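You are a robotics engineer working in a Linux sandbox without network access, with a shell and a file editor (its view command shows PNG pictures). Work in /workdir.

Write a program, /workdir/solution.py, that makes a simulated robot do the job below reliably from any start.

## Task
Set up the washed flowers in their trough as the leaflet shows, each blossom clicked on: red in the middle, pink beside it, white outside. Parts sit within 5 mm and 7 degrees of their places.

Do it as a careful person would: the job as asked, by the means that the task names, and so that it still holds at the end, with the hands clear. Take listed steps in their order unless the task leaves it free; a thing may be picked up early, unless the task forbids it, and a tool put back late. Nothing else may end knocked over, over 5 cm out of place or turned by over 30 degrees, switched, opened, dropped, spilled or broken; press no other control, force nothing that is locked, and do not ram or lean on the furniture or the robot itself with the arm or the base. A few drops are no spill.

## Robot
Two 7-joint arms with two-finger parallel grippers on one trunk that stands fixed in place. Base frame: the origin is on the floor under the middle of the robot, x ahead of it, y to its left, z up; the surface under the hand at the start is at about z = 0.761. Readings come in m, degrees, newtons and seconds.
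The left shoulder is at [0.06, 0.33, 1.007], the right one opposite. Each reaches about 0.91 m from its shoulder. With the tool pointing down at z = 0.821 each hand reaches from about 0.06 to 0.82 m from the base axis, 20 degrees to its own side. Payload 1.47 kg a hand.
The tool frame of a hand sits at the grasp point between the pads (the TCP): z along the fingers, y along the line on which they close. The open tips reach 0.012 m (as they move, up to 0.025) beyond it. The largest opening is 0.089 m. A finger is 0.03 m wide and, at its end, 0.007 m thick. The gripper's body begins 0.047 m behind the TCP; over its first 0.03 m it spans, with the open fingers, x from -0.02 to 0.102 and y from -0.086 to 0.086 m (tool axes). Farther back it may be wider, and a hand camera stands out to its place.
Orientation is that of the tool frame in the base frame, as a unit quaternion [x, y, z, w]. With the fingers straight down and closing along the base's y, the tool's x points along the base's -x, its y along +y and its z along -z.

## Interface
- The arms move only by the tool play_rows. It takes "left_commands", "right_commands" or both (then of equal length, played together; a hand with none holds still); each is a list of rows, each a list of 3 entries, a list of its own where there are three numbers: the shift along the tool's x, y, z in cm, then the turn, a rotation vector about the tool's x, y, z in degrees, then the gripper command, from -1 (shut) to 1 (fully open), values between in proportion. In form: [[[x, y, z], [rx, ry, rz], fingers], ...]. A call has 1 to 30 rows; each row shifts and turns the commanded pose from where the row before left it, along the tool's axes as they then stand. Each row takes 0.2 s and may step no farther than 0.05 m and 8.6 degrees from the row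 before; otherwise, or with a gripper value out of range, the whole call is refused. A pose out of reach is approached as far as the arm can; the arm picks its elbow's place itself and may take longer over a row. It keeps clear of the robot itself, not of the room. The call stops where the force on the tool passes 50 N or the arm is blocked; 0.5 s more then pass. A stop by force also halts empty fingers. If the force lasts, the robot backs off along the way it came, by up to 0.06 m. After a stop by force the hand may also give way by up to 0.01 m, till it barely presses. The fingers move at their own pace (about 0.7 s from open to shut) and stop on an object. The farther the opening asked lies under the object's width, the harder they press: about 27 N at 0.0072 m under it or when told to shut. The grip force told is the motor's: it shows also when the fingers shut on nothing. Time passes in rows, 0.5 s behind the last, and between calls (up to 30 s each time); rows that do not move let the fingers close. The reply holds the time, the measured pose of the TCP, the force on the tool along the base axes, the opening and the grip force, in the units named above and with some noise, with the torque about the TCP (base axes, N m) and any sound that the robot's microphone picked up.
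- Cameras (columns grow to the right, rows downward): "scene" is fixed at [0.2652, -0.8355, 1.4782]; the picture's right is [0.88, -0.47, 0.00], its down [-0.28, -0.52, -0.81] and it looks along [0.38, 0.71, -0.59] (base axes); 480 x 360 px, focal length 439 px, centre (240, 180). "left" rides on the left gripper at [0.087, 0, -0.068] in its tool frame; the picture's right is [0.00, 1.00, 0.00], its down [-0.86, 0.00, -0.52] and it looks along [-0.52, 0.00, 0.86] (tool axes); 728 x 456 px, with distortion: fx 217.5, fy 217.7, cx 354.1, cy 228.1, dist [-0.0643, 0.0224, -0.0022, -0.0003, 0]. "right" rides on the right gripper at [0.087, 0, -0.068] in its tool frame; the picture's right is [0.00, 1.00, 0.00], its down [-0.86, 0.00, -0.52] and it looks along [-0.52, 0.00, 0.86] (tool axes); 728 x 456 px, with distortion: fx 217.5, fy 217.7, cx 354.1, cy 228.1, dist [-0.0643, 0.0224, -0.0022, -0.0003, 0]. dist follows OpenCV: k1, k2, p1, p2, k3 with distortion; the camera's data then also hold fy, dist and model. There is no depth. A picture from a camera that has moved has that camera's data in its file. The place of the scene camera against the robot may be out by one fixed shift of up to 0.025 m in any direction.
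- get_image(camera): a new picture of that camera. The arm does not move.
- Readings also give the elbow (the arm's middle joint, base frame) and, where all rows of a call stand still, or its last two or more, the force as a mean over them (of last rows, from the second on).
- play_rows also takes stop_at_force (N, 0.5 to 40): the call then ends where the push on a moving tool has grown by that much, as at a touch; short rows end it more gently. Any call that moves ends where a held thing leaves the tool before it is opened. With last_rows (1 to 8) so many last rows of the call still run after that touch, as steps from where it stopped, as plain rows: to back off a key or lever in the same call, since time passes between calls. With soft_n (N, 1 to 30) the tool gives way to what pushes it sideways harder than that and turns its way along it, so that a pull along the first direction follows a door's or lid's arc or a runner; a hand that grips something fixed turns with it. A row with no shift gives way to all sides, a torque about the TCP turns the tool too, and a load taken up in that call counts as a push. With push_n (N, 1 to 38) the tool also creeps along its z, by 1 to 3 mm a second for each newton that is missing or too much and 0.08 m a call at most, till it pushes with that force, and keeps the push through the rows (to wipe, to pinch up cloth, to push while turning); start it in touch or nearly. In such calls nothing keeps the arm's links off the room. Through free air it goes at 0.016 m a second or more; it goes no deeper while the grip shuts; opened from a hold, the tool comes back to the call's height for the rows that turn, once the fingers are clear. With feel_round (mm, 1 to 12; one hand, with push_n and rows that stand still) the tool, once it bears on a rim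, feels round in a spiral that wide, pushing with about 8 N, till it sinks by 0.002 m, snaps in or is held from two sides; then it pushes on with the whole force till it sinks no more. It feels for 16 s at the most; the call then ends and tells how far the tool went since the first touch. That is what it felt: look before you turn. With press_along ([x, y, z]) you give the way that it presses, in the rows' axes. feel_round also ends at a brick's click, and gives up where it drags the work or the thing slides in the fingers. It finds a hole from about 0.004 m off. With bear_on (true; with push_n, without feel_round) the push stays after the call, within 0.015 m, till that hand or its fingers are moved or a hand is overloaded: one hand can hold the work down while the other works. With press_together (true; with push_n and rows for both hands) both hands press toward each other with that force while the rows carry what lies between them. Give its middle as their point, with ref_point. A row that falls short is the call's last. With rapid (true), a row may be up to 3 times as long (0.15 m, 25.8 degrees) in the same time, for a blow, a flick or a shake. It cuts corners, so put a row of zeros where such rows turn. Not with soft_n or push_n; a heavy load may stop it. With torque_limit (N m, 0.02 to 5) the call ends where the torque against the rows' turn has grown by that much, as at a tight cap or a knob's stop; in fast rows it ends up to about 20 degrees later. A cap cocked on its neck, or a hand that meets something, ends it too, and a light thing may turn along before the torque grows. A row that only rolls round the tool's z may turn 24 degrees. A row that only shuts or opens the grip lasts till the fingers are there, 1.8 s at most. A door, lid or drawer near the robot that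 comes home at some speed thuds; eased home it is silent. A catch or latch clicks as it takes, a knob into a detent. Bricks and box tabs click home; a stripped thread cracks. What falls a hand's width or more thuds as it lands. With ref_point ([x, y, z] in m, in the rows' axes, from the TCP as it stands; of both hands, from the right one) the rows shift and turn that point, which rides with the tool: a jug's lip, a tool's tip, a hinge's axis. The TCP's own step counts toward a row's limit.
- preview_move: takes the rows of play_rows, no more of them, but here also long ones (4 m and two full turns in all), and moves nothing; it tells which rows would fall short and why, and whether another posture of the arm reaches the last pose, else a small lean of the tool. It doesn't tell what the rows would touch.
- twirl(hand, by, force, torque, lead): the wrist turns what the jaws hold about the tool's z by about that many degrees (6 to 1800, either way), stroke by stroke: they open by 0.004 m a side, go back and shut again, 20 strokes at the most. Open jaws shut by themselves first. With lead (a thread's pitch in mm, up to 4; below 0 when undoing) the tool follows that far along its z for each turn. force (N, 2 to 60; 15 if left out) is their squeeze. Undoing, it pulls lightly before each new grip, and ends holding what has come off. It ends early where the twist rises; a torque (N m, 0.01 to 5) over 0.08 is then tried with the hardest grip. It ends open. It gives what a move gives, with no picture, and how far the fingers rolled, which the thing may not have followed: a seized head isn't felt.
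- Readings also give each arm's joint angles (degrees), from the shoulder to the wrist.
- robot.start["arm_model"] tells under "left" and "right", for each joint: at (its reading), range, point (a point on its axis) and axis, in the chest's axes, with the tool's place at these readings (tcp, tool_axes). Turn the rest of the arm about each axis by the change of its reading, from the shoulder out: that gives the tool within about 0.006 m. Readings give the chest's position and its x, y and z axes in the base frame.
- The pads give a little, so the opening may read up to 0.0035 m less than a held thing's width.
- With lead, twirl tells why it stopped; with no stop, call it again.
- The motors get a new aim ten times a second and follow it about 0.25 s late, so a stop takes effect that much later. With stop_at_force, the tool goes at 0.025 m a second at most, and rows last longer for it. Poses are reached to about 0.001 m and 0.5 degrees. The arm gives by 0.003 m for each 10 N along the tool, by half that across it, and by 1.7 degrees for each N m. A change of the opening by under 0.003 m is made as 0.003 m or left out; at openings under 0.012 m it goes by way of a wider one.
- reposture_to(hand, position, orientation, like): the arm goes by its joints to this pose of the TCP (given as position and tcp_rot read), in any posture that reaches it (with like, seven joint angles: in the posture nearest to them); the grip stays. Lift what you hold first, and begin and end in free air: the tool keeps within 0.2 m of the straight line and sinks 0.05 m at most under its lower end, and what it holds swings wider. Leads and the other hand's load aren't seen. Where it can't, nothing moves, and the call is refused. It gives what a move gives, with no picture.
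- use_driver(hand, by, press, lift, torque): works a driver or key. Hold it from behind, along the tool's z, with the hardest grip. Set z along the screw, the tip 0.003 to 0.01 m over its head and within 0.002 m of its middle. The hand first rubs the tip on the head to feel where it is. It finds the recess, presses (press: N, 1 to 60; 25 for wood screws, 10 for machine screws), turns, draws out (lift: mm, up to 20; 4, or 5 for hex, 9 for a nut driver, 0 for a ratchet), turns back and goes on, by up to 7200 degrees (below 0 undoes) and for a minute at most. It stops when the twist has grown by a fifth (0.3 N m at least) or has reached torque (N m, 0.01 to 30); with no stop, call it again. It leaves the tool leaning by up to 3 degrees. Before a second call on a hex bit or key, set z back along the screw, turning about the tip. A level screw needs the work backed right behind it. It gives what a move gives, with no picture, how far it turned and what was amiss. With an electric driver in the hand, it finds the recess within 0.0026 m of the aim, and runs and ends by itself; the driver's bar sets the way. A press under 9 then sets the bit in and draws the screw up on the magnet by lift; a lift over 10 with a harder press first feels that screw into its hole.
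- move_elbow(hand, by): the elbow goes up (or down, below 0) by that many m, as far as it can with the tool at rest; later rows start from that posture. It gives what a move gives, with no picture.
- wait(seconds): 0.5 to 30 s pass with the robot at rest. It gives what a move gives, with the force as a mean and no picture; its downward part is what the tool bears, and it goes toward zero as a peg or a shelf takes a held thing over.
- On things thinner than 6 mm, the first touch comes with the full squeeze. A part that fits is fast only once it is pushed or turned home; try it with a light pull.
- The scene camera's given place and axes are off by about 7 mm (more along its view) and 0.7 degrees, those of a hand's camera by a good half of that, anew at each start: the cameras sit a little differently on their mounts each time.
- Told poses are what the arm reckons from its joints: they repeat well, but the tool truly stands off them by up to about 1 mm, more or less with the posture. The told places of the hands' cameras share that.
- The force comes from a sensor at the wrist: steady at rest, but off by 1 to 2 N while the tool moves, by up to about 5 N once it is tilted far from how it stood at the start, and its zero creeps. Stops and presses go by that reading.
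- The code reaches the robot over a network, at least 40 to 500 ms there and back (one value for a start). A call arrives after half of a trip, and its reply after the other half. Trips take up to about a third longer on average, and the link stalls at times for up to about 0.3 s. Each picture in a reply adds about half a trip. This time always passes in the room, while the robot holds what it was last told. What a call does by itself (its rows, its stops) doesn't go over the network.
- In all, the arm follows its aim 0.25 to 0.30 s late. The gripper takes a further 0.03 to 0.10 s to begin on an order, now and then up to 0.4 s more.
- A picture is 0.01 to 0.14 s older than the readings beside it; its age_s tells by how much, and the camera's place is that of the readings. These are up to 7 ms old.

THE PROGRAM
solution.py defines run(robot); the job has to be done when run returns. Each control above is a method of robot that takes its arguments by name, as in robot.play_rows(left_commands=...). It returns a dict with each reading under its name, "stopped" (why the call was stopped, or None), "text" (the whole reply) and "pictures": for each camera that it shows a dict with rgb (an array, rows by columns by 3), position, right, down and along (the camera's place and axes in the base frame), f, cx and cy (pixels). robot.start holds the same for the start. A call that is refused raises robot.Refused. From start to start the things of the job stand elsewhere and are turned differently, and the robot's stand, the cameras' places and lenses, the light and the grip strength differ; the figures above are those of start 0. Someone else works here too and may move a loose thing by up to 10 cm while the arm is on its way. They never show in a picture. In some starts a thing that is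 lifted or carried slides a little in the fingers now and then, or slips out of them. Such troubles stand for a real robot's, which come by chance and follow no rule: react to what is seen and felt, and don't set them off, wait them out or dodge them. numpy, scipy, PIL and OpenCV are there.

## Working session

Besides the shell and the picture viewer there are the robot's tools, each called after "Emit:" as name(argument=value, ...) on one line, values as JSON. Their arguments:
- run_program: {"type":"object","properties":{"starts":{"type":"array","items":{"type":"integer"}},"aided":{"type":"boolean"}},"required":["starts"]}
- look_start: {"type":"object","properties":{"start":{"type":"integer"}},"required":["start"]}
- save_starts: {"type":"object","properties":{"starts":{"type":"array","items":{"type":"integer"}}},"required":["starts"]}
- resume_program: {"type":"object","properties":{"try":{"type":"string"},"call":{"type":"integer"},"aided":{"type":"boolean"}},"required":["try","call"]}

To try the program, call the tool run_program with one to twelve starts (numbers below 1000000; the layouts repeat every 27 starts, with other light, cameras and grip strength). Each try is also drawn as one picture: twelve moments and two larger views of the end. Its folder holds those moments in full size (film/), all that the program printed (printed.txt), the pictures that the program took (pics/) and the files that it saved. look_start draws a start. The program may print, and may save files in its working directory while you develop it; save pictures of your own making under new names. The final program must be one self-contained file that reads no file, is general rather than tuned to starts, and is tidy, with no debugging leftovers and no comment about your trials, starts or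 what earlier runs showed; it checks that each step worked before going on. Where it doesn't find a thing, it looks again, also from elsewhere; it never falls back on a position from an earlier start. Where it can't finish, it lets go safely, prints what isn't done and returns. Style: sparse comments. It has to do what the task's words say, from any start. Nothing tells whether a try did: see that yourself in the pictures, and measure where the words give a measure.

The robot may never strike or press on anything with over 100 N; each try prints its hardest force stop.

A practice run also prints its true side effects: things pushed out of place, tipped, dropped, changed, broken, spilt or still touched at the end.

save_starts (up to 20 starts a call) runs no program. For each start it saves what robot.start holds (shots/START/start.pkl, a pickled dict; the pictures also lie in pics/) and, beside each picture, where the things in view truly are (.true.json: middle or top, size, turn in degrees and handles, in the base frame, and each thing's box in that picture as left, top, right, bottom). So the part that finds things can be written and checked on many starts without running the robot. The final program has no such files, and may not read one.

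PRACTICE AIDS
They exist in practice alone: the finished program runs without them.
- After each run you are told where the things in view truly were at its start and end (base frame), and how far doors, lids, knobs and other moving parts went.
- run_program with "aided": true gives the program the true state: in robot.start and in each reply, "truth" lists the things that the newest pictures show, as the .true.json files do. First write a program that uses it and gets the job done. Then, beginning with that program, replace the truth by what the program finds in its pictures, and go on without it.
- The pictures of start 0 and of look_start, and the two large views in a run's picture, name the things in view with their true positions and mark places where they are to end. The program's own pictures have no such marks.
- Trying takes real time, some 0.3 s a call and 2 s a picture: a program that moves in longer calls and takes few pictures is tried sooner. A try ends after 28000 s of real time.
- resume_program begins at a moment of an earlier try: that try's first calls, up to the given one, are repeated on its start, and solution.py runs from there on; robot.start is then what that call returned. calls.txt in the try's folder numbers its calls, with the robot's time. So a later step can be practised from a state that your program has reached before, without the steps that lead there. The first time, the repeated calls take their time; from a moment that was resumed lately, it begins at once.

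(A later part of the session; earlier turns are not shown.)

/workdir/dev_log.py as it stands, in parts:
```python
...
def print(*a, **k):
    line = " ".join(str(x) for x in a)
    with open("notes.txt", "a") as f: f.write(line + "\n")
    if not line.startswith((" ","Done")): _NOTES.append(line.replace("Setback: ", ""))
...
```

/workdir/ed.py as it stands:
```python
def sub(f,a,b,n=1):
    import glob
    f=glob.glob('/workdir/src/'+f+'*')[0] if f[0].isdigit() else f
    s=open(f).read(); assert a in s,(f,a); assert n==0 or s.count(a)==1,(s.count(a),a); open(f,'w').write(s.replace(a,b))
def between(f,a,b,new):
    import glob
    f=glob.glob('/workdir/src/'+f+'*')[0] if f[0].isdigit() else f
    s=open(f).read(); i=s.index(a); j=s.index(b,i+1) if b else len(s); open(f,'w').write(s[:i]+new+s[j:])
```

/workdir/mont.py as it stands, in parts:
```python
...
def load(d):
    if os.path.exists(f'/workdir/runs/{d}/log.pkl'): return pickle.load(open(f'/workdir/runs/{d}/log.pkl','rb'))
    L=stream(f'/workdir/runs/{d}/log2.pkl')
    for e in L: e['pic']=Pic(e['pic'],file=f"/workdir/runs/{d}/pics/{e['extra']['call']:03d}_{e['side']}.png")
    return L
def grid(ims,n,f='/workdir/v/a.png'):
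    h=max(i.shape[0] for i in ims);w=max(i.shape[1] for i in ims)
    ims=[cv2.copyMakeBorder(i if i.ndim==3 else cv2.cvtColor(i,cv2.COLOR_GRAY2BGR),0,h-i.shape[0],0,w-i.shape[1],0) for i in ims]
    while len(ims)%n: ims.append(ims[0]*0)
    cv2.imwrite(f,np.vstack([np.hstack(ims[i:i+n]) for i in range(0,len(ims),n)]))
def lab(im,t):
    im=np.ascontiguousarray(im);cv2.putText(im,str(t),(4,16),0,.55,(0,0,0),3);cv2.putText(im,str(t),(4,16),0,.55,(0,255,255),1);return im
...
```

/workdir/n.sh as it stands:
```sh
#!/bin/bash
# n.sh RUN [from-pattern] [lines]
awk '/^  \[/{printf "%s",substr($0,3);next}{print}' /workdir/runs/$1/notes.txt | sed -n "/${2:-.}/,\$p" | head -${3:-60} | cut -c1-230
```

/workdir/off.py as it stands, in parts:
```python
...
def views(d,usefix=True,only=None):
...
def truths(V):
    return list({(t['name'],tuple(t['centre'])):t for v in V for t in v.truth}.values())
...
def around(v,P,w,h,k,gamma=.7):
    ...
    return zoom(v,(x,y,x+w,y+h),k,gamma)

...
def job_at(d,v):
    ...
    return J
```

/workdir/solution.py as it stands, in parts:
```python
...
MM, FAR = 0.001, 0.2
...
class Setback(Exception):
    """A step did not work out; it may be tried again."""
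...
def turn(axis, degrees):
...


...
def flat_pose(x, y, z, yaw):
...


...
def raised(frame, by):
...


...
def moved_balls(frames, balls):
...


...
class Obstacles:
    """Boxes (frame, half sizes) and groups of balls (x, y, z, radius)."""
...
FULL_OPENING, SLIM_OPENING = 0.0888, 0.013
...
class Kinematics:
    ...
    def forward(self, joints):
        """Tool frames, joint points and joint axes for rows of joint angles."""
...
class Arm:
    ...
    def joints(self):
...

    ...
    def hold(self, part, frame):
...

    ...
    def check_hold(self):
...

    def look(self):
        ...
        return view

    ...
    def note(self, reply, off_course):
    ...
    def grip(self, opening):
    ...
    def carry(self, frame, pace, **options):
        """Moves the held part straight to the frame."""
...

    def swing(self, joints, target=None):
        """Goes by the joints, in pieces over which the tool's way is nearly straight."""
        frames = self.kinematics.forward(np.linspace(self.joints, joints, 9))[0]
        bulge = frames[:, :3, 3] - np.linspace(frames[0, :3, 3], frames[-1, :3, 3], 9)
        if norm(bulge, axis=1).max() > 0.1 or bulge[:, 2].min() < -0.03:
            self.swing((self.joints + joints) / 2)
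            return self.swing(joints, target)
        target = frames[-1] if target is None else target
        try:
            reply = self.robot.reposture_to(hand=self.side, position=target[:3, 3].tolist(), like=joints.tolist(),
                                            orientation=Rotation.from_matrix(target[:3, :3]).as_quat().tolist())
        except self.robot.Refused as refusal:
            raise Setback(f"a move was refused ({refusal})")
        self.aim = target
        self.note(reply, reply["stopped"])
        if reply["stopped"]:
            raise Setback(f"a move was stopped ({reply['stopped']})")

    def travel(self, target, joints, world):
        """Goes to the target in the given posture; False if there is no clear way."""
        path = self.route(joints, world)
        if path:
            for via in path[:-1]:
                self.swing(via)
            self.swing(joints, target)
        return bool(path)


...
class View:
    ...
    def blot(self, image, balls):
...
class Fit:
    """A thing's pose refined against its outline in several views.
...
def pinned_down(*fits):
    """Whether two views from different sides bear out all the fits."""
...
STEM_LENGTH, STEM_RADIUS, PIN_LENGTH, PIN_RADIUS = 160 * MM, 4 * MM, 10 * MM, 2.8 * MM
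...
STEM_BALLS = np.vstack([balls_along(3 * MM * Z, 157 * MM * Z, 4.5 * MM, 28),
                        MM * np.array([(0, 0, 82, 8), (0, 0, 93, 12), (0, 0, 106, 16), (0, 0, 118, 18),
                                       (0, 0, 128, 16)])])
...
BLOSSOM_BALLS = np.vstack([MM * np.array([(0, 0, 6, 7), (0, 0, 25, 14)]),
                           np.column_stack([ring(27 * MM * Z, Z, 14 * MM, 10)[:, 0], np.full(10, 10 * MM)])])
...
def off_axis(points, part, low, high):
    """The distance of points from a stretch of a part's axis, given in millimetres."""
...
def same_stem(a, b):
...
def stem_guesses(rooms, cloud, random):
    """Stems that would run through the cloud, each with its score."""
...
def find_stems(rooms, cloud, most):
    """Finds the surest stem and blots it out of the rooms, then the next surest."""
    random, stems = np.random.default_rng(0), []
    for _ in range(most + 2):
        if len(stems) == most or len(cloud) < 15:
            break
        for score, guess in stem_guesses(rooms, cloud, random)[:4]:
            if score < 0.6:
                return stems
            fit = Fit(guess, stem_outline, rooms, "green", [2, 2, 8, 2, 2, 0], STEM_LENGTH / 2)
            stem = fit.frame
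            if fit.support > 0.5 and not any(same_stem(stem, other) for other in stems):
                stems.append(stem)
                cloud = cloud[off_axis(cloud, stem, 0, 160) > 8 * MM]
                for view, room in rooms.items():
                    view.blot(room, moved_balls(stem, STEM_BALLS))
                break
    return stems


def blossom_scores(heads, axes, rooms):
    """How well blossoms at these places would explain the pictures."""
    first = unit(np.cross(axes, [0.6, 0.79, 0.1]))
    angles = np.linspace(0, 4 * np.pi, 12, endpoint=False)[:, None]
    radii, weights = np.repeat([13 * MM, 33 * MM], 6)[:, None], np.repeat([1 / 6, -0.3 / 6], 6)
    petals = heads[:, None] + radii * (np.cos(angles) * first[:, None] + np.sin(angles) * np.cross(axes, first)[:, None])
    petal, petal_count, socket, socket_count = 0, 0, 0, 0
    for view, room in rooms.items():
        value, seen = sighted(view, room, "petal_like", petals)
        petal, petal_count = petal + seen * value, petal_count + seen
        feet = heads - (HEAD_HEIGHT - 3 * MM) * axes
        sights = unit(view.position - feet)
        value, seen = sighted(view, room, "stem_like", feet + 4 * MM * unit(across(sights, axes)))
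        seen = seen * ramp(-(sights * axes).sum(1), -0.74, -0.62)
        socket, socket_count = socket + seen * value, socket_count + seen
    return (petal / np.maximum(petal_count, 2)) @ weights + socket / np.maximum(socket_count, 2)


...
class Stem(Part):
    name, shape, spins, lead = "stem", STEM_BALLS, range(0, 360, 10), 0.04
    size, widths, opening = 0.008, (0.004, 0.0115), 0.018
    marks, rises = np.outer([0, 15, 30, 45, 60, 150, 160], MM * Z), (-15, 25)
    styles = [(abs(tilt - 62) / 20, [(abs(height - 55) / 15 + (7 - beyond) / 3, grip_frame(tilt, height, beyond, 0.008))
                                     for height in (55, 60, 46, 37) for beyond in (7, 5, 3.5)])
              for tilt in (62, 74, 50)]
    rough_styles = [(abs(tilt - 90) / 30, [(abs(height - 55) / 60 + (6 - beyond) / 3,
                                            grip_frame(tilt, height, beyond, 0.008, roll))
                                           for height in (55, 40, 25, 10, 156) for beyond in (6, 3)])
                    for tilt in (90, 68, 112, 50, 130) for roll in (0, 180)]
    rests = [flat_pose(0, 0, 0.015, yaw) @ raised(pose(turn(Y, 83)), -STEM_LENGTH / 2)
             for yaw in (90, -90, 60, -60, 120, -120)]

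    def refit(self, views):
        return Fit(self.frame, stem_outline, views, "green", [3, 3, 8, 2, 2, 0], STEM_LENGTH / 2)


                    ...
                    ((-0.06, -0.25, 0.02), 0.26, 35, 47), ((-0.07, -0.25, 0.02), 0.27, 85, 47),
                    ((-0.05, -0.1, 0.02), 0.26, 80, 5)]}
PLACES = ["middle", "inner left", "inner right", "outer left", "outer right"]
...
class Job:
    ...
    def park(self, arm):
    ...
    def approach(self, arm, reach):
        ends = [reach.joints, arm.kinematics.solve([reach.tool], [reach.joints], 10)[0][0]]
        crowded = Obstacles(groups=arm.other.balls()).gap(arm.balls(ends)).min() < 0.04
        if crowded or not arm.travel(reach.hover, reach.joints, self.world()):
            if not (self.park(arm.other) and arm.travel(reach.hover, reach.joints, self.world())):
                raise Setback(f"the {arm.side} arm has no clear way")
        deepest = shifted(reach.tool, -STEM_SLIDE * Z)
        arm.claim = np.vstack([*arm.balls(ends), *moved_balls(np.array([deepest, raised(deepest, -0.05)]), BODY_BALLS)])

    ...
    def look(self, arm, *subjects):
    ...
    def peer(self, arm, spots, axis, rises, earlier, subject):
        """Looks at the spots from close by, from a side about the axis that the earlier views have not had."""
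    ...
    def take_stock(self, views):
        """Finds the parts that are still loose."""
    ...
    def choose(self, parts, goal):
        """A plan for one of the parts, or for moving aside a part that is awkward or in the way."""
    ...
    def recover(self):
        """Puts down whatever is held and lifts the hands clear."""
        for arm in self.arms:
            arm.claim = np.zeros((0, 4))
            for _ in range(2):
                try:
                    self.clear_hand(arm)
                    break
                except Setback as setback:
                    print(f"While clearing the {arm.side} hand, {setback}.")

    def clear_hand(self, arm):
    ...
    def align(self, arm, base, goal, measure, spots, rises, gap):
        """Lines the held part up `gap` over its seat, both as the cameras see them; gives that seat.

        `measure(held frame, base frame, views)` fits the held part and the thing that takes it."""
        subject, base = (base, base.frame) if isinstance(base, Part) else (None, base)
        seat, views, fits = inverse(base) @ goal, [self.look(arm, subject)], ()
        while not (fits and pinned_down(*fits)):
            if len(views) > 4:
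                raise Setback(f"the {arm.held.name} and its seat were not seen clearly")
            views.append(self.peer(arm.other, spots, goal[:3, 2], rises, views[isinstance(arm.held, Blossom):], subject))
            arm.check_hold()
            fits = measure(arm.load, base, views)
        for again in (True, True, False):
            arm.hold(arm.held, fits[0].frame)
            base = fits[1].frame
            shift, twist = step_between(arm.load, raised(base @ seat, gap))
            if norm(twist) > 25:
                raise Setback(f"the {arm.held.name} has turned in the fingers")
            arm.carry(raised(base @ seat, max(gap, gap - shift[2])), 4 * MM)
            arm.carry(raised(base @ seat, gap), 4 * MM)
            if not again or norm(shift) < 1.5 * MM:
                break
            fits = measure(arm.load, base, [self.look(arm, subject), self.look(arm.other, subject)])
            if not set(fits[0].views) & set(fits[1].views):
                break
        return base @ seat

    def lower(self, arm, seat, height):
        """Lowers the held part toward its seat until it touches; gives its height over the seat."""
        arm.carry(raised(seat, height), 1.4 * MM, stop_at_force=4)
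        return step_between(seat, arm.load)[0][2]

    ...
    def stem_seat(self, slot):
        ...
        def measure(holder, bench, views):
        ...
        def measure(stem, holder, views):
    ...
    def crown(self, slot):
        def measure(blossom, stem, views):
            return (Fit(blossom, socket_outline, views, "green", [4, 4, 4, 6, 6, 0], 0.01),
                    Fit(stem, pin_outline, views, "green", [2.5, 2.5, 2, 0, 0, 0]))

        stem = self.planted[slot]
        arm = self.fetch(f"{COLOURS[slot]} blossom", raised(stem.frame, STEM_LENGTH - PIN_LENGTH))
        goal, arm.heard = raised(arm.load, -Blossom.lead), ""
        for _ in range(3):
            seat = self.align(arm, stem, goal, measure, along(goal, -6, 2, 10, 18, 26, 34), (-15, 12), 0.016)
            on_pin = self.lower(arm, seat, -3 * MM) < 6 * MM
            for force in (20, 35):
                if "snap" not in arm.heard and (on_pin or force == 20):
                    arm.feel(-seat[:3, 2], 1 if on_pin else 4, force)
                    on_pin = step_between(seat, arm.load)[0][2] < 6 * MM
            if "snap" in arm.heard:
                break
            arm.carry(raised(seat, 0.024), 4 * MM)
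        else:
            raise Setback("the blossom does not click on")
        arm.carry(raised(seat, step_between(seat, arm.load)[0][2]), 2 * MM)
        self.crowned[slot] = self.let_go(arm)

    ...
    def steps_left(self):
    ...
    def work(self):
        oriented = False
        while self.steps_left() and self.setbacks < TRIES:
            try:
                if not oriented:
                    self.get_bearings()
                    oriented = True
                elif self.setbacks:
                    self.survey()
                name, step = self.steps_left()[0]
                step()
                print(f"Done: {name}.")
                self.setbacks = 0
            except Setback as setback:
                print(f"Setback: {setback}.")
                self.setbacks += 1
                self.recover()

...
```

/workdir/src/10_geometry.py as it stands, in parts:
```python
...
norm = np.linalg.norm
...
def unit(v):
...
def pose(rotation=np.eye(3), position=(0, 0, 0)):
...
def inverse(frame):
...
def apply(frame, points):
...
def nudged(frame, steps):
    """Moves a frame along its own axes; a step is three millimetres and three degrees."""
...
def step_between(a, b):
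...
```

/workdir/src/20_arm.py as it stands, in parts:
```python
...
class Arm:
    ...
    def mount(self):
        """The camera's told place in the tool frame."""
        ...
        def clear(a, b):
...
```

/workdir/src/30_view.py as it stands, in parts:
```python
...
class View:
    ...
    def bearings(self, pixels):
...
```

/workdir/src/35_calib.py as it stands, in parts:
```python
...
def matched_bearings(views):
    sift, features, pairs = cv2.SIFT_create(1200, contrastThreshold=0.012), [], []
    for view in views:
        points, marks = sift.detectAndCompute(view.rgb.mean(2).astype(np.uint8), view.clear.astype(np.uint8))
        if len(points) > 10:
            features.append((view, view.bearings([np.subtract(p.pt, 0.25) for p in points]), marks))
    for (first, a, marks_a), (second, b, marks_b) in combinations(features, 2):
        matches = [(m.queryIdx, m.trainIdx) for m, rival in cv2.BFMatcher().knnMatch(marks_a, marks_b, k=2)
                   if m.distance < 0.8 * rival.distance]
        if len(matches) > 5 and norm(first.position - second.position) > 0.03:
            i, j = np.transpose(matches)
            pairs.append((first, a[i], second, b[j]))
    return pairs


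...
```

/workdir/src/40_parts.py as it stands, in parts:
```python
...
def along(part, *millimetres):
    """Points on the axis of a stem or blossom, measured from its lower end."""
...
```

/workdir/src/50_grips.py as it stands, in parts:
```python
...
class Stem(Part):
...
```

View /workdir/v/a.png

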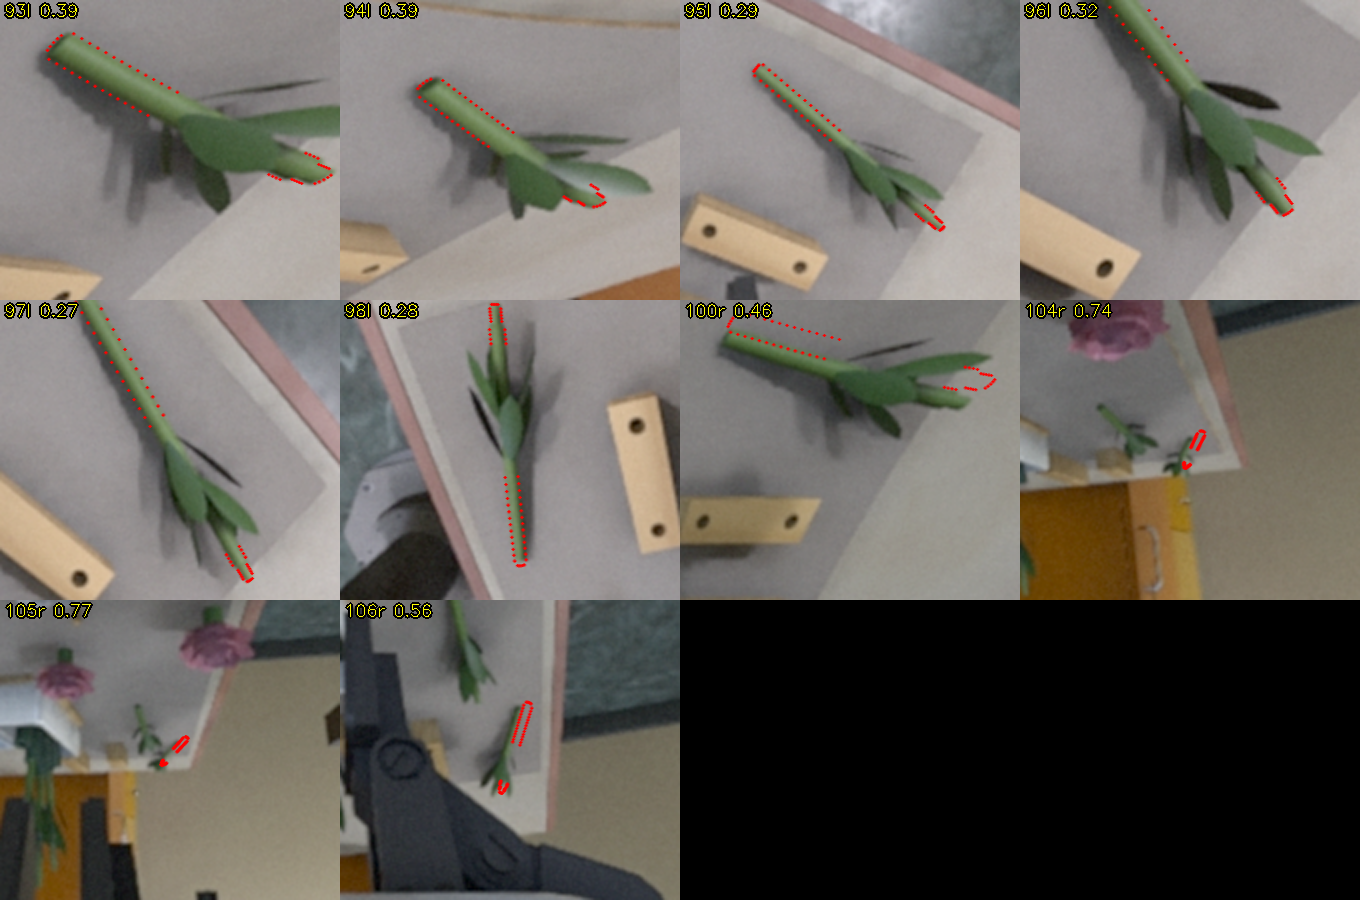

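```bash
cd /workdir && cat > t2.py <<'E'
from off import *
def epi(pairs,fixes):
    out=[]
    for first,a,second,b in pairs:
        one,two=first.told@fixes[first.arm.side],second.told@fixes[second.arm.side]
        a,b,base=a@one[:3,:3].T,b@two[:3,:3].T,unit(two[:3,3]-one[:3,3])
        out.append(first.focal[0]*(np.cross(base,a)*b).sum(1)/np.hypot(norm(np.cross(base,a),axis=1),norm(np.cross(base,b),axis=1)))
    return np.concatenate(out)
for d in ('009_start3','009_start1','009_start16'):
  V=views(d)
  for side in('left','right'):
    W=[v for v in V if v.arm.side==side];arm=W[0].arm;base=arm.lens_fix
    pivot=pose(position=apply(inverse(arm.mount@base),(0.005,0,0.008)))
    T=[v for v in W if 'overlook' in v.tag];P=[v for v in W if 'peer' in v.tag]
    for name,S in (('t0',T[:7]),('t1',T[7:14]),('t2',T[14:21]),('peer',P[:20])):
        pairs=matched_bearings(S)
        if not pairs: continue
        m=lambda t:epi(pairs,{side:base@nudged(pivot,[0,0,0,*t])@inverse(pivot)})
        t=np.zeros(3)
        for gate,scale in((8,2),(5,1.5),(2,.5)):
            near=abs(m(t))<gate;r=least_squares(lambda t:m(t)[near],t,loss='cauchy',f_scale=scale);t=r.x
        print(d,side,name,len(pairs),near.sum(),len(near),t,'sd',np.sqrt(np.diag(np.linalg.inv(r.jac.T@r.jac)))*.4,'med',np.median(abs(m(t)[near])).round(2))
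  del V,W,T,P,S,pairs
E
python t2.py
```

```text
(no output)
```

```bash
cd /workdir && python - <<'E'
from off import *
V=views('009_start16',only=[])
v=V[5];print(v.tag,v.clear.dtype,v.clear.max(),v.clear.astype(np.uint8).max())
E
python - <<'E'
from ed import *
sub('35','view.clear.astype(np.uint8)','np.uint8(view.clear > 0)')
E
python t2.py
```

```text
['overlook', 'tour', 'get_bearings', 'work', 'run'] int16 4096 0
009_start3 left t0 21 518 1602 [-0.02  0.02 -0.02] sd [0.03 0.02 0.03] med 0.27
009_start3 left t1 21 574 1662 [ 0.04 -0.02 -0.01] sd [0.03 0.02 0.03] med 0.22
009_start3 left t2 20 464 1513 [ 0.05 -0.01  0.01] sd [0.03 0.02 0.03] med 0.19
009_start3 left peer 186 1375 11800 [-0.05 -0.01 -0.06] sd [0.02 0.01 0.02] med 0.24
009_start3 right t0 21 715 1839 [ 0.09  0.23 -0.04] sd [0.04 0.06 0.03] med 0.42
009_start3 right t1 21 817 1944 [ 0.14  0.24 -0.02] sd [0.04 0.06 0.02] med 0.42
009_start3 right t2 21 716 1821 [0.19 0.19 0.  ] sd [0.03 0.05 0.03] med 0.45
009_start3 right peer 190 990 12021 [ 0.31  0.91 -0.47] sd [0.02 0.01 0.02] med 0.45
009_start1 left t0 21 433 1544 [ 0.02 -0.01  0.03] sd [0.03 0.02 0.03] med 0.36
009_start1 left t1 21 400 1497 [-0.11 -0.06 -0.02] sd [0.04 0.04 0.03] med 0.3
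009_start1 left t2 21 499 1530 [-0.05  0.    0.03] sd [0.04 0.03 0.03] med 0.25
009_start1 left peer 55 210 3156 [ 0.13 -0.04 -0.09] sd [0.04 0.02 0.03] med 0.35
009_start1 right t0 21 1069 2469 [-0.02  0.   -0.01] sd [0.03 0.04 0.02] med 0.17
009_start1 right t1 21 802 2012 [0.07 0.03 0.01] sd [0.03 0.05 0.02] med 0.18
009_start1 right t2 20 800 2069 [-0.14  0.02 -0.05] sd [0.03 0.04 0.02] med 0.19
009_start1 right peer 20 173 1361 [ 0.41  0.3  -0.27] sd [0.06 0.04 0.06] med 0.48
009_start16 left t0 21 575 1646 [ 0.03 -0.01  0.02] sd [0.04 0.03 0.03] med 0.26
009_start16 left t1 21 648 1942 [ 0.1  -0.01 -0.05] sd [0.04 0.04 0.04] med 0.13
009_start16 left t2 20 468 1710 [ 0.14 -0.02 -0.06] sd [0.04 0.03 0.04] med 0.3
009_start16 left peer 55 541 3819 [-0.03  0.07 -0.35] sd [0.03 0.02 0.04] med 0.26
009_start16 right t0 21 1108 2450 [-0.06  0.02 -0.08] sd [0.03 0.04 0.02] med 0.24
009_start16 right t1 21 881 2212 [-0.04  0.32 -0.21] sd [0.03 0.05 0.02] med 0.27
009_start16 right t2 21 964 2356 [-0.06  0.13 -0.16] sd [0.03 0.04 0.02] med 0.26
009_start16 right peer 15 253 1185 [-0.12  0.16 -0.09] sd [0.03 0.02 0.03] med 0.29
```

```bash
cd /workdir && cat > t2.py <<'E'
from off import *
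def pixpairs(views):
    sift,F,pairs=cv2.SIFT_create(1500,contrastThreshold=0.012),[],[]
    for v in views:
        p,m=sift.detectAndCompute(v.rgb.mean(2).astype(np.uint8),cv2.erode(np.uint8(v.clear>0),np.ones((15,15))))
        F.append((v,np.array([q.pt for q in p])-.25,m))
    for (f,a,ma),(s,b,mb) in combinations(F,2):
        M=[(m.queryIdx,m.trainIdx) for m,r in cv2.BFMatcher().knnMatch(ma,mb,k=2) if m.distance<.75*r.distance]
        if len(M)>10 and norm(f.position-s.position)>.03:
            i,j=np.transpose(M);pairs.append((f,a[i],s,b[j]))
    return pairs
for d in sys.argv[1:]:
  V=views(d)
  for side in('left','right'):
    W=[v for v in V if v.arm.side==side];arm=W[0].arm;base=arm.lens_fix
    T=[v for v in W if 'overlook' in v.tag];P=[v for v in W if 'peer' in v.tag]
    pairs=pixpairs(T[:14]+P[:16]);v0=W[0]
    A=np.vstack([p[1] for p in pairs]);B=np.vstack([p[3] for p in pairs]);TA=np.vstack([[p[0].told]*len(p[1]) for p in pairs]);TB=np.vstack([[p[2].told]*len(p[1]) for p in pairs])
    f0,c0,d0=v0.focal.copy(),v0.centre.copy(),v0.distortion.copy()
    def m(x):
        x=np.r_[x,np.zeros(10)]
        v0.focal=f0*(1+x[6]/100);v0.centre=c0+x[7:9];v0.distortion=d0+[x[9]/100,0,0,0,0]
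        fix=nudged(np.eye(4),x[:6]);one,two=TA@fix,TB@fix
        a=np.einsum('nij,nj->ni',one[:,:3,:3],v0.bearings(A));b=np.einsum('nij,nj->ni',two[:,:3,:3],v0.bearings(B));bs=unit(two[:,:3,3]-one[:,:3,3])
        return 217*(np.cross(bs,a)*b).sum(1)/np.hypot(norm(np.cross(bs,a),axis=1),norm(np.cross(bs,b),axis=1))
    x0=np.r_[step_between(np.eye(4),base)]*[1e3,1e3,1e3,1,1,1];print(d,side,'used',x0,f0,c0,d0*100,(abs(m(x0))<1).sum())
    for n in(6,10):
        x=np.r_[x0,np.zeros(n-6)]
        for gate,scale in((10,3),(5,1.5),(2,.5)):
            near=abs(m(x))<gate;r=least_squares(lambda t:m(t)[near],x,loss='cauchy',f_scale=scale,diff_step=None,x_scale=1);x=r.x
        print('   ',x,(abs(m(x))<1).sum(),len(near),'med',np.median(abs(m(x)[near])).round(2))
    print('  sd',np.sqrt(np.diag(np.linalg.inv(r.jac.T@r.jac)))*.4)
E
python t2.py 009_start3 009_start1 009_start16
```

```text
009_start3 left used [-2.82  1.39  4.92  0.19  0.32  0.38] [217.5 217.7] [353.6 227.6] [-6.43  2.24 -0.22 -0.03  0.  ] 2929
    [-2.73  1.57  4.78  0.17  0.32  0.36] 2929 14798 med 0.23
    [-2.85  1.35  5.21  0.19  0.28  0.37 -0.08 -0.24 -0.21 -0.08] 2927 14798 med 0.23
  sd [0.07 0.1  0.17 0.03 0.02 0.01 0.05 0.1  0.13 0.04]
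009_start3 right used [ 7.35 -1.71 -4.1  -0.36 -0.84  0.51] [217.5 217.7] [353.6 227.6] [-6.43  2.24 -0.22 -0.03  0.  ] 3505
    [ 6.33 -2.07 -6.26 -0.25 -0.02  0.24] 3923 16545 med 0.39
    [ 5.04 -1.55 -5.09 -0.4  -0.26  0.24 -0.1  -1.96  0.74 -0.11] 3959 16545 med 0.35
  sd [0.1  0.08 0.11 0.04 0.02 0.01 0.05 0.12 0.17 0.04]
009_start1 left used [-0.63  1.54  0.9   0.05 -0.23  0.12] [217.5 217.7] [353.6 227.6] [-6.43  2.24 -0.22 -0.03  0.  ] 1643
    [-0.59  1.77  0.67  0.08 -0.26  0.13] 1644 9854 med 0.32
    [-0.67  2.22 -0.13  0.06 -0.27  0.13  0.24 -0.14  0.33  0.07] 1640 9854 med 0.33
  sd [0.07 0.14 0.22 0.04 0.02 0.02 0.07 0.12 0.2  0.05]
009_start1 right used [ 0.6  -0.65  4.55  0.23  0.25  0.17] [217.5 217.7] [353.6 227.6] [-6.43  2.24 -0.22 -0.03  0.  ] 4686
    [ 0.11 -0.43  4.11  0.23  0.29  0.19] 4687 11833 med 0.17
    [-0.49 -0.89  3.78  0.25  0.28  0.19  0.17 -0.44 -0.36 -0.09] 4682 11833 med 0.17
  sd [0.08 0.08 0.16 0.03 0.02 0.01 0.05 0.09 0.14 0.04]
009_start16 left used [ 3.35 -4.09  2.81  0.07 -0.1   0.01] [217.5 217.7] [353.6 227.6] [-6.43  2.24 -0.22 -0.03  0.  ] 3595
    [ 3.01 -4.23  3.04  0.11 -0.06 -0.04] 3603 12511 med 0.19
    [ 3.16 -4.29  2.02  0.06 -0.1  -0.06  0.39 -0.09  0.3   0.17] 3604 12511 med 0.18
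  sd [0.09 0.12 0.19 0.03 0.02 0.02 0.06 0.11 0.14 0.04]
009_start16 right used [ 1.57 -0.53  5.62  0.47  0.12  0.22] [217.5 217.7] [353.6 227.6] [-6.43  2.24 -0.22 -0.03  0.  ] 4939
    [-0.04 -0.75  5.89  0.35  0.36  0.12] 4985 11384 med 0.2
    [0.7  0.11 2.05 0.12 0.4  0.11 0.8  0.59 1.21 0.54] 5018 11384 med 0.2
  sd [0.08 0.11 0.18 0.04 0.02 0.01 0.05 0.11 0.16 0.05]
```

```bash
cd /workdir && ./n.sh 009_start16 . 400 | grep -v "^  fit\|^\[.*fit\|lower" | sed 's/\[[0-9]*[lr] [0-9]*\]//g' | head -30; cat > t1.py <<'E'
from off import *
d='009_start16';V=views(d,only=[145]);J=job_at(d,V[145]);x=load(d)[20]['extra']
S=[Stem(f) for k,f,c in x['loose'] if k=='Stem']
for s in S: print(apply(inverse(J.bench),along(s.frame,0,160)).ravel()*1e3)
P=np.array([.677,.115,.795])
grid([lab(around(V[i],P,240,200,2)[0],i) for i in (5,6,7)],3)
E
python t1.py
```

```text
  stock h2 s3 s1 s2 s1 s2 p5 r6 w5 w6 p2
  choose holder [-108.1 59.0 -1.7 -108.6 59.2 25.3] right  [1.9 0.3 0.6]
  took right holder 0.0151 tilt 0 tip [0.0 0.0 56.0]
Done: holder in the trough.
  choose stem [-57.4 186.4 2.8 -214.4 161.0 19.4] left  [4.3 2.3 0.3]
  took left stem 0.0081 tilt 74 tip [3.4 0.0 54.0]
Done: middle stem.
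  choose stem [-64.0 384.9 1.9 -138.0 244.5 22.5] left  [4.3 2.6 0.1]
  took left stem 0.0081 tilt 74 tip [3.4 0.0 54.0]
Done: inner left stem.
  choose stem [-179.2 198.9 1.4 -123.8 347.7 20.6] left  [4.9 2.8 0.5]
  took left stem 0.0081 tilt 74 tip [3.4 0.0 54.0]
Done: inner right stem.
  choose stem [118.1 197.1 -5.6 -29.2 141.7 23.2] left ASIDE [4.0 2.5 0.6]
  took left stem 0.0081 tilt 90 tip [6.0 0.0 156.0]
  choose stem [-135.0 130.6 3.3 -135.0 289.4 22.7] left  [3.8 1.4 0.7]
  took left stem 0.0081 tilt 74 tip [3.4 0.0 54.0]
Done: outer left stem.
Setback: the stem cannot be gripped.
  stock s3 p5 p10 r3 w6 w7
Setback: the stem cannot be gripped.
  stock s2 p4 r6 w4 p6 w7
Setback: the stem cannot be gripped.
  stock s3 p5 r6 w4 w4 p1
Setback: the stem cannot be gripped.
  stock s2 p4 p11 r8 w5 w6
Setback: the stem cannot be gripped.
  stock s2 p6 r4 w3 w6 p1
Setback: the stem cannot be gripped.
  stock s2 p3 r7 w6 w6 p8
[118.13 197.13  -5.55 -29.17 141.67  23.2 ]
[ -64.04  384.86    1.87 -137.96  244.47   22.49]
[ 62.05 247.12  52.25 -81.57 192.48   7.67]
[ -57.35  186.43    2.84 -214.44  160.97   19.4 ]
[-179.15  198.85    1.36 -123.79  347.73   20.58]
```

View /workdir/v/a.png

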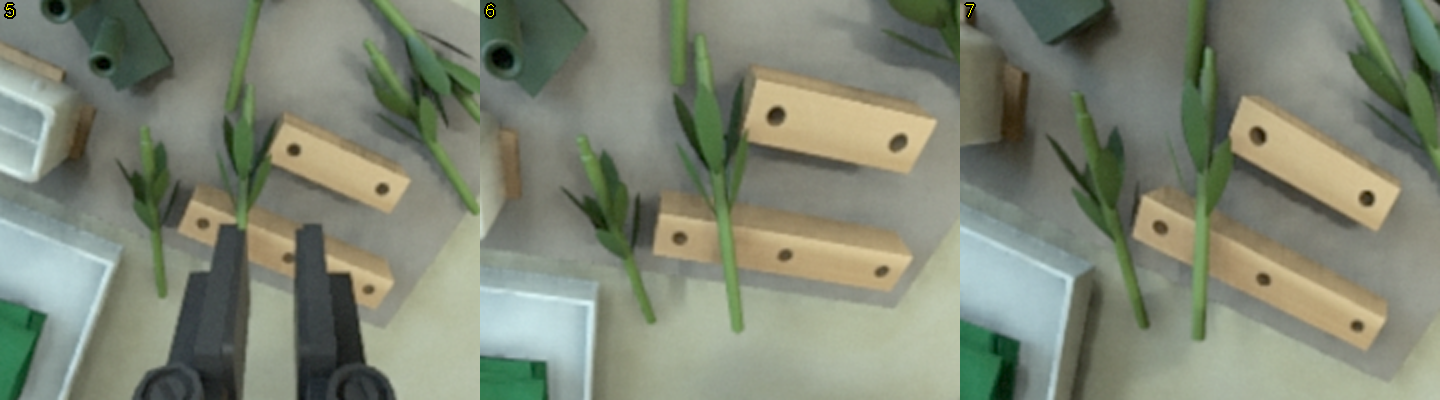

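```bash
cd /workdir && cat > fv.py <<'E'
from off import *
# fv.py RUN fit[,fit] fit[,fit] ...
d=sys.argv[1];F=pickle.load(open(f'runs/{d}/fits.pkl','rb'));G=[[F[int(i)] for i in a.split(',')] for a in sys.argv[2:]]
V=views(d,only={i for g in G for f in g for i in f['views']});ims=[]
O=dict(socket=(socket_outline,8,.04),pin=(pin_outline,160,.04),foot=(partial(foot_outline,top=45),10,.06),holder=(holder_outline,40,.11),stem=(stem_outline,80,.11),trough=(trough_outline,40,.12))
for g in G:
    for i in g[0]['views']:
        v=V[i];o,h,r=O[g[0]['name']];c=along(g[0]['frame'],h);w=int(min(440,2*r*230/max(.05,apply(inverse(v.frame),c)[2])))
        im,dr=around(v,c,w,w,300/w)
        for f,col in zip(g,[(0,0,255),(255,255,0)]):
            e=O[f['name']][0](f['frame'],v)
            if len(e): dr(e[:,0],col)
        ims.append(lab(im,f"{i}{v.arm.side[0]} "+''.join('o' if i in f['good'] else 'x' for f in g)))
grid(ims,min(5,len(ims)))
E
python fv.py 009_start3 141,142 143,144 145,146 151,152 153,154 163,164
```

```text
(no output)
```

View /workdir/v/a.png

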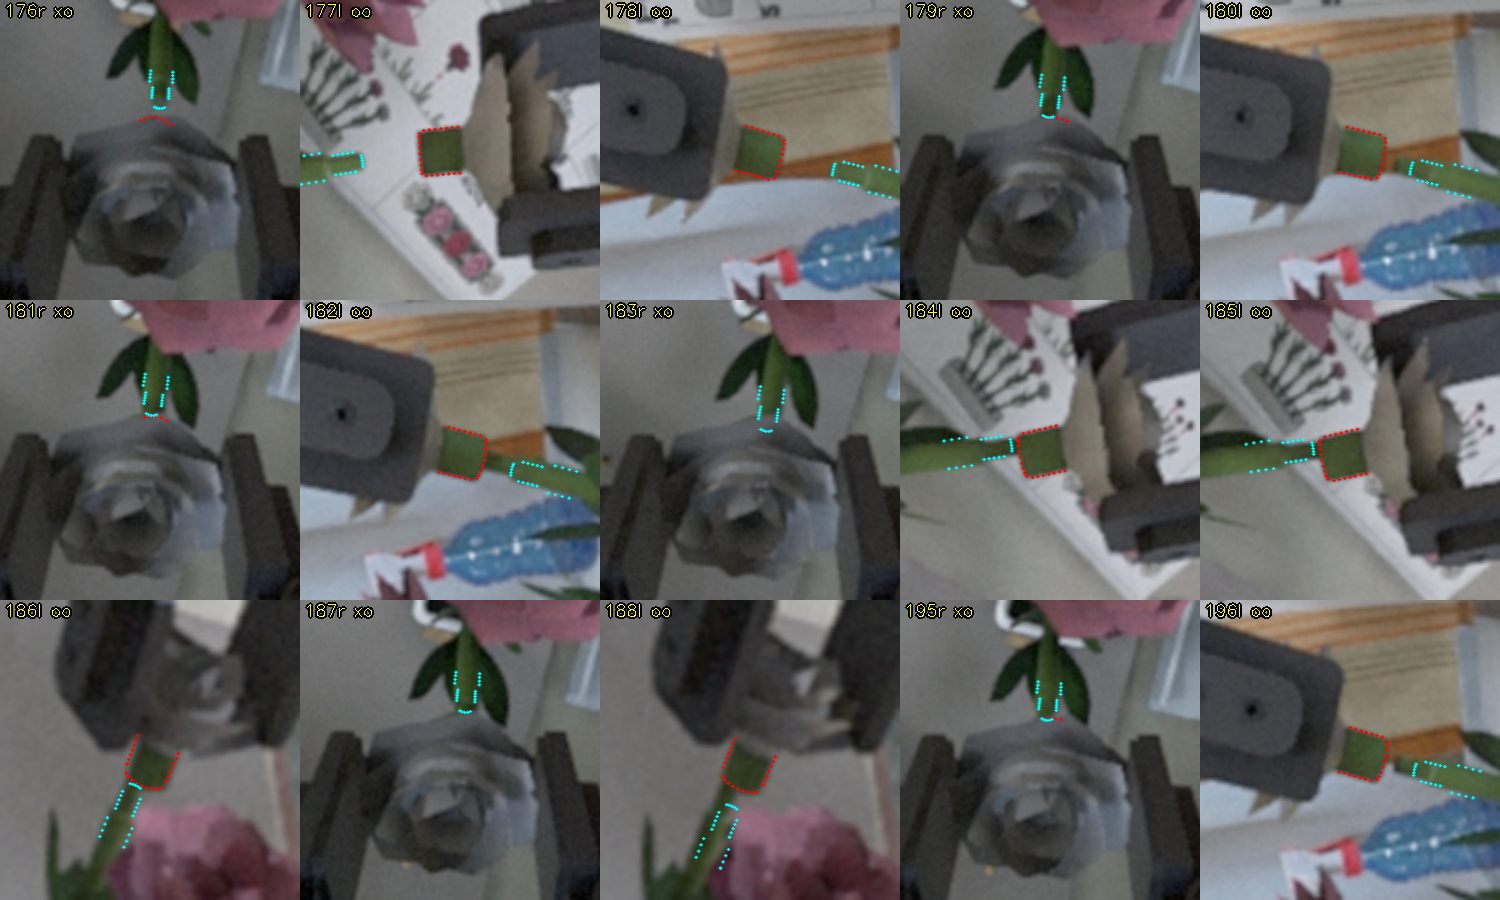

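```bash
cd /workdir && python - <<'E'
from ed import *
between('20','    def swing(self','    def travel(','''    def swing(self, joints, target=None):
        """Goes by the joints, in pieces over which the tool's way is nearly straight."""
        frames = self.kinematics.forward(np.linspace(self.joints, joints, 9))[0]
        bulge = frames[:, :3, 3] - np.linspace(frames[0, :3, 3], frames[-1, :3, 3], 9)
        target = frames[-1] if target is None else target
        if norm(bulge, axis=1).max() < 0.1 and bulge[:, 2].min() > -0.03:
            try:
                return self.reposture(joints, target)
            except self.robot.Refused as refusal:
                if np.abs(joints - self.joints).max() < 12:
                    raise Setback(f"a move was refused ({refusal})")
        self.swing((self.joints + joints) / 2)
        self.swing(joints, target)

    def reposture(self, joints, target):
        reply = self.robot.reposture_to(hand=self.side, position=target[:3, 3].tolist(), like=joints.tolist(),
                                        orientation=Rotation.from_matrix(target[:3, :3]).as_quat().tolist())
        self.aim = target
        self.note(reply, reply["stopped"])
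        if reply["stopped"]:
            raise Setback(f"a move was stopped ({reply['stopped']})")

''')
sub('20','def swing(self, joints, target=None):','def swing(self, joints, target=None, halvings=5):')
sub('20','if norm(bulge, axis=1).max() < 0.1 and bulge[:, 2].min() > -0.03:','if not halvings or norm(bulge, axis=1).max() < 0.1 and bulge[:, 2].min() > -0.03:')
sub('20','if np.abs(joints - self.joints).max() < 12:','if not halvings:')
sub('20','''        self.swing((self.joints + joints) / 2)
        self.swing(joints, target)''','''        self.swing((self.joints + joints) / 2, None, halvings - 1)
        self.swing(joints, target, halvings - 1)''')
between('40','    for _ in range(most + 2):','def blossom_scores','''    for _ in range(most + 3):
        guesses = stem_guesses(rooms, cloud, random) if len(stems) < most and len(cloud) > 15 else []
        guesses = [guess for score, guess in guesses[:4] if score > 0.6]
        if not guesses:
            break
        for guess in guesses:
            near = sorted(rooms, key=lambda view: norm(view.position - along(guess, 80)))[:len(rooms) // 2]
            fit = Fit(guess, stem_outline, near, "green", [2, 2, 8, 2, 2, 0], STEM_LENGTH / 2)
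            if fit.support > 0.45 and not any(same_stem(fit.frame, other) for other in stems):
                stems.append(fit.frame)
                for view, room in rooms.items():
                    view.blot(room, moved_balls(fit.frame, STEM_BALLS))
                break
        cloud = cloud[off_axis(cloud, fit.frame, 0, 160) > 8 * MM]
    return stems


''')
sub('50','flat_pose(0, 0, 0.015, yaw) @ raised(pose(turn(Y, 83))','flat_pose(0, 0, 0.016, yaw) @ raised(pose(turn(Y, 87))')
sub('60','''((-0.05, -0.1, 0.02), 0.26, 80, 5)]}''','''((-0.05, -0.1, 0.02), 0.26, 80, 5), ((-0.08, -0.33, 0), 0.29, 140, -5)]}''')
between('60','        seat, views, fits = inverse(base) @ goal','    def lower(','''        seat, watchers = inverse(base) @ goal, [] if isinstance(arm.held, Blossom) else [arm]
        for again in range(3):
            views, fits = [self.look(watcher, subject) for watcher in watchers + [arm.other][:again]], ()
            while len(views) < 2 or not pinned_down(*(fits := measure(arm.load, base, views))):
                if len(views) > 4:
                    raise Setback(f"the {arm.held.name} and its seat were not seen clearly")
                views.append(self.peer(arm.other, spots, goal[:3, 2], rises, views, subject))
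                arm.check_hold()
            sound = [view for view in fits[0].views if view in fits[1].views]
            held, base = (fit.frame for fit in (fits if sound == views else measure(arm.load, base, sound)))
            arm.hold(arm.held, held)
            shift, twist = step_between(held, raised(base @ seat, gap))
            if norm(twist) > 25:
                raise Setback(f"the {arm.held.name} has turned in the fingers")
            arm.carry(raised(base @ seat, max(gap, gap - shift[2])), 4 * MM)
            arm.carry(raised(base @ seat, gap), 4 * MM)
            if norm(shift[:2]) < (2 if watchers else 6) * MM and norm(twist) < 6:
                break
        return base @ seat

''')
sub('60','''            return (Fit(blossom, socket_outline, views, "green", [4, 4, 4, 6, 6, 0], 0.01),
                    Fit(stem, pin_outline, views, "green", [2.5, 2.5, 2, 0, 0, 0]))''','''            fit = Fit(blossom, socket_outline, views, "green", [4, 4, 4, 6, 6, 0], 0.01)
            hiders = Obstacles(groups=[moved_balls(fit.frame, BLOSSOM_BALLS)])
            return fit, Fit(stem, pin_outline, views, "green", [2.5, 2.5, 1.5, 0, 0, 0], hiders=hiders)''')
sub('60','(-15, 12), 0.016)','(-15, 12), 0.018)')
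sub('60','''        self.park(arm.other)
        arm.grip(SLIM_OPENING)
        views =''','''        self.clear_hand(arm)
        self.clear_hand(arm.other)
        self.park(arm.other)
        arm.grip(SLIM_OPENING)
        views =''')
sub('60','''                name, step = self.steps_left()[0]
                step()
                print(f"Done: {name}.")
''','''                for name, step in self.steps_left()[:1]:
                    step()
                    print(f"Done: {name}.")
''')
E
cat src/*.py dev_log.py > solution.py; cat > t1.py <<'E'
from off import *
import resource
for d,r in (('009_start3',range(93,107)),('009_start3',range(1,19)),('009_start1',range(1,19)),('009_start16',range(1,19)),('009_start16',range(132,146))):
    V=views(d,only=list(r)+[19]);W=[V[i] for i in r if V[i].opening<.015];J=job_at(d,V[max(19,r[-1])])
    t=time.time();J.take_stock(W);T=truths(W)
    print(round(time.time()-t,1),[(p.name[0],round(min(norm(along(p.frame,{"stem": 80, "holder": 38}.get(p.name, 19))-t['centre']) for t in T if t['name'].endswith(p.name))*1e3)) for p in J.loose])
    t=time.time();p=J.choose([p for p in J.loose if p.name=='stem'],raised(J.stem_seat(4),.02)) if J.holder else None
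    if p: print(p.cost,p.aside,time.time()-t)
E
python t1.py; python --version
```

```text
3.9 [('s', 3), ('s', 2), ('p', 7), ('r', 5), ('w', 1), ('w', 4), ('p', 4)]
2.9760412451605887 False 1.9286224842071533
7.3 [('h', 1), ('s', 2), ('s', 2), ('s', 2), ('s', 2), ('s', 1), ('r', 5), ('w', 2), ('w', 2), ('p', 4), ('p', 5)]
7.6 [('h', 1), ('s', 1), ('s', 1), ('s', 1), ('s', 1), ('s', 1), ('p', 3), ('r', 4), ('p', 8), ('w', 2), ('w', 4)]
7.5 [('h', 2), ('s', 3), ('s', 1), ('s', 2), ('s', 2), ('s', 2), ('p', 5), ('r', 6), ('w', 5), ('w', 6), ('p', 2)]
3.4 [('s', 3), ('p', 4), ('r', 6), ('w', 6), ('w', 4), ('p', 8)]
2.8369375498151665 True 2.3101143836975098
Python 3.13.15
```

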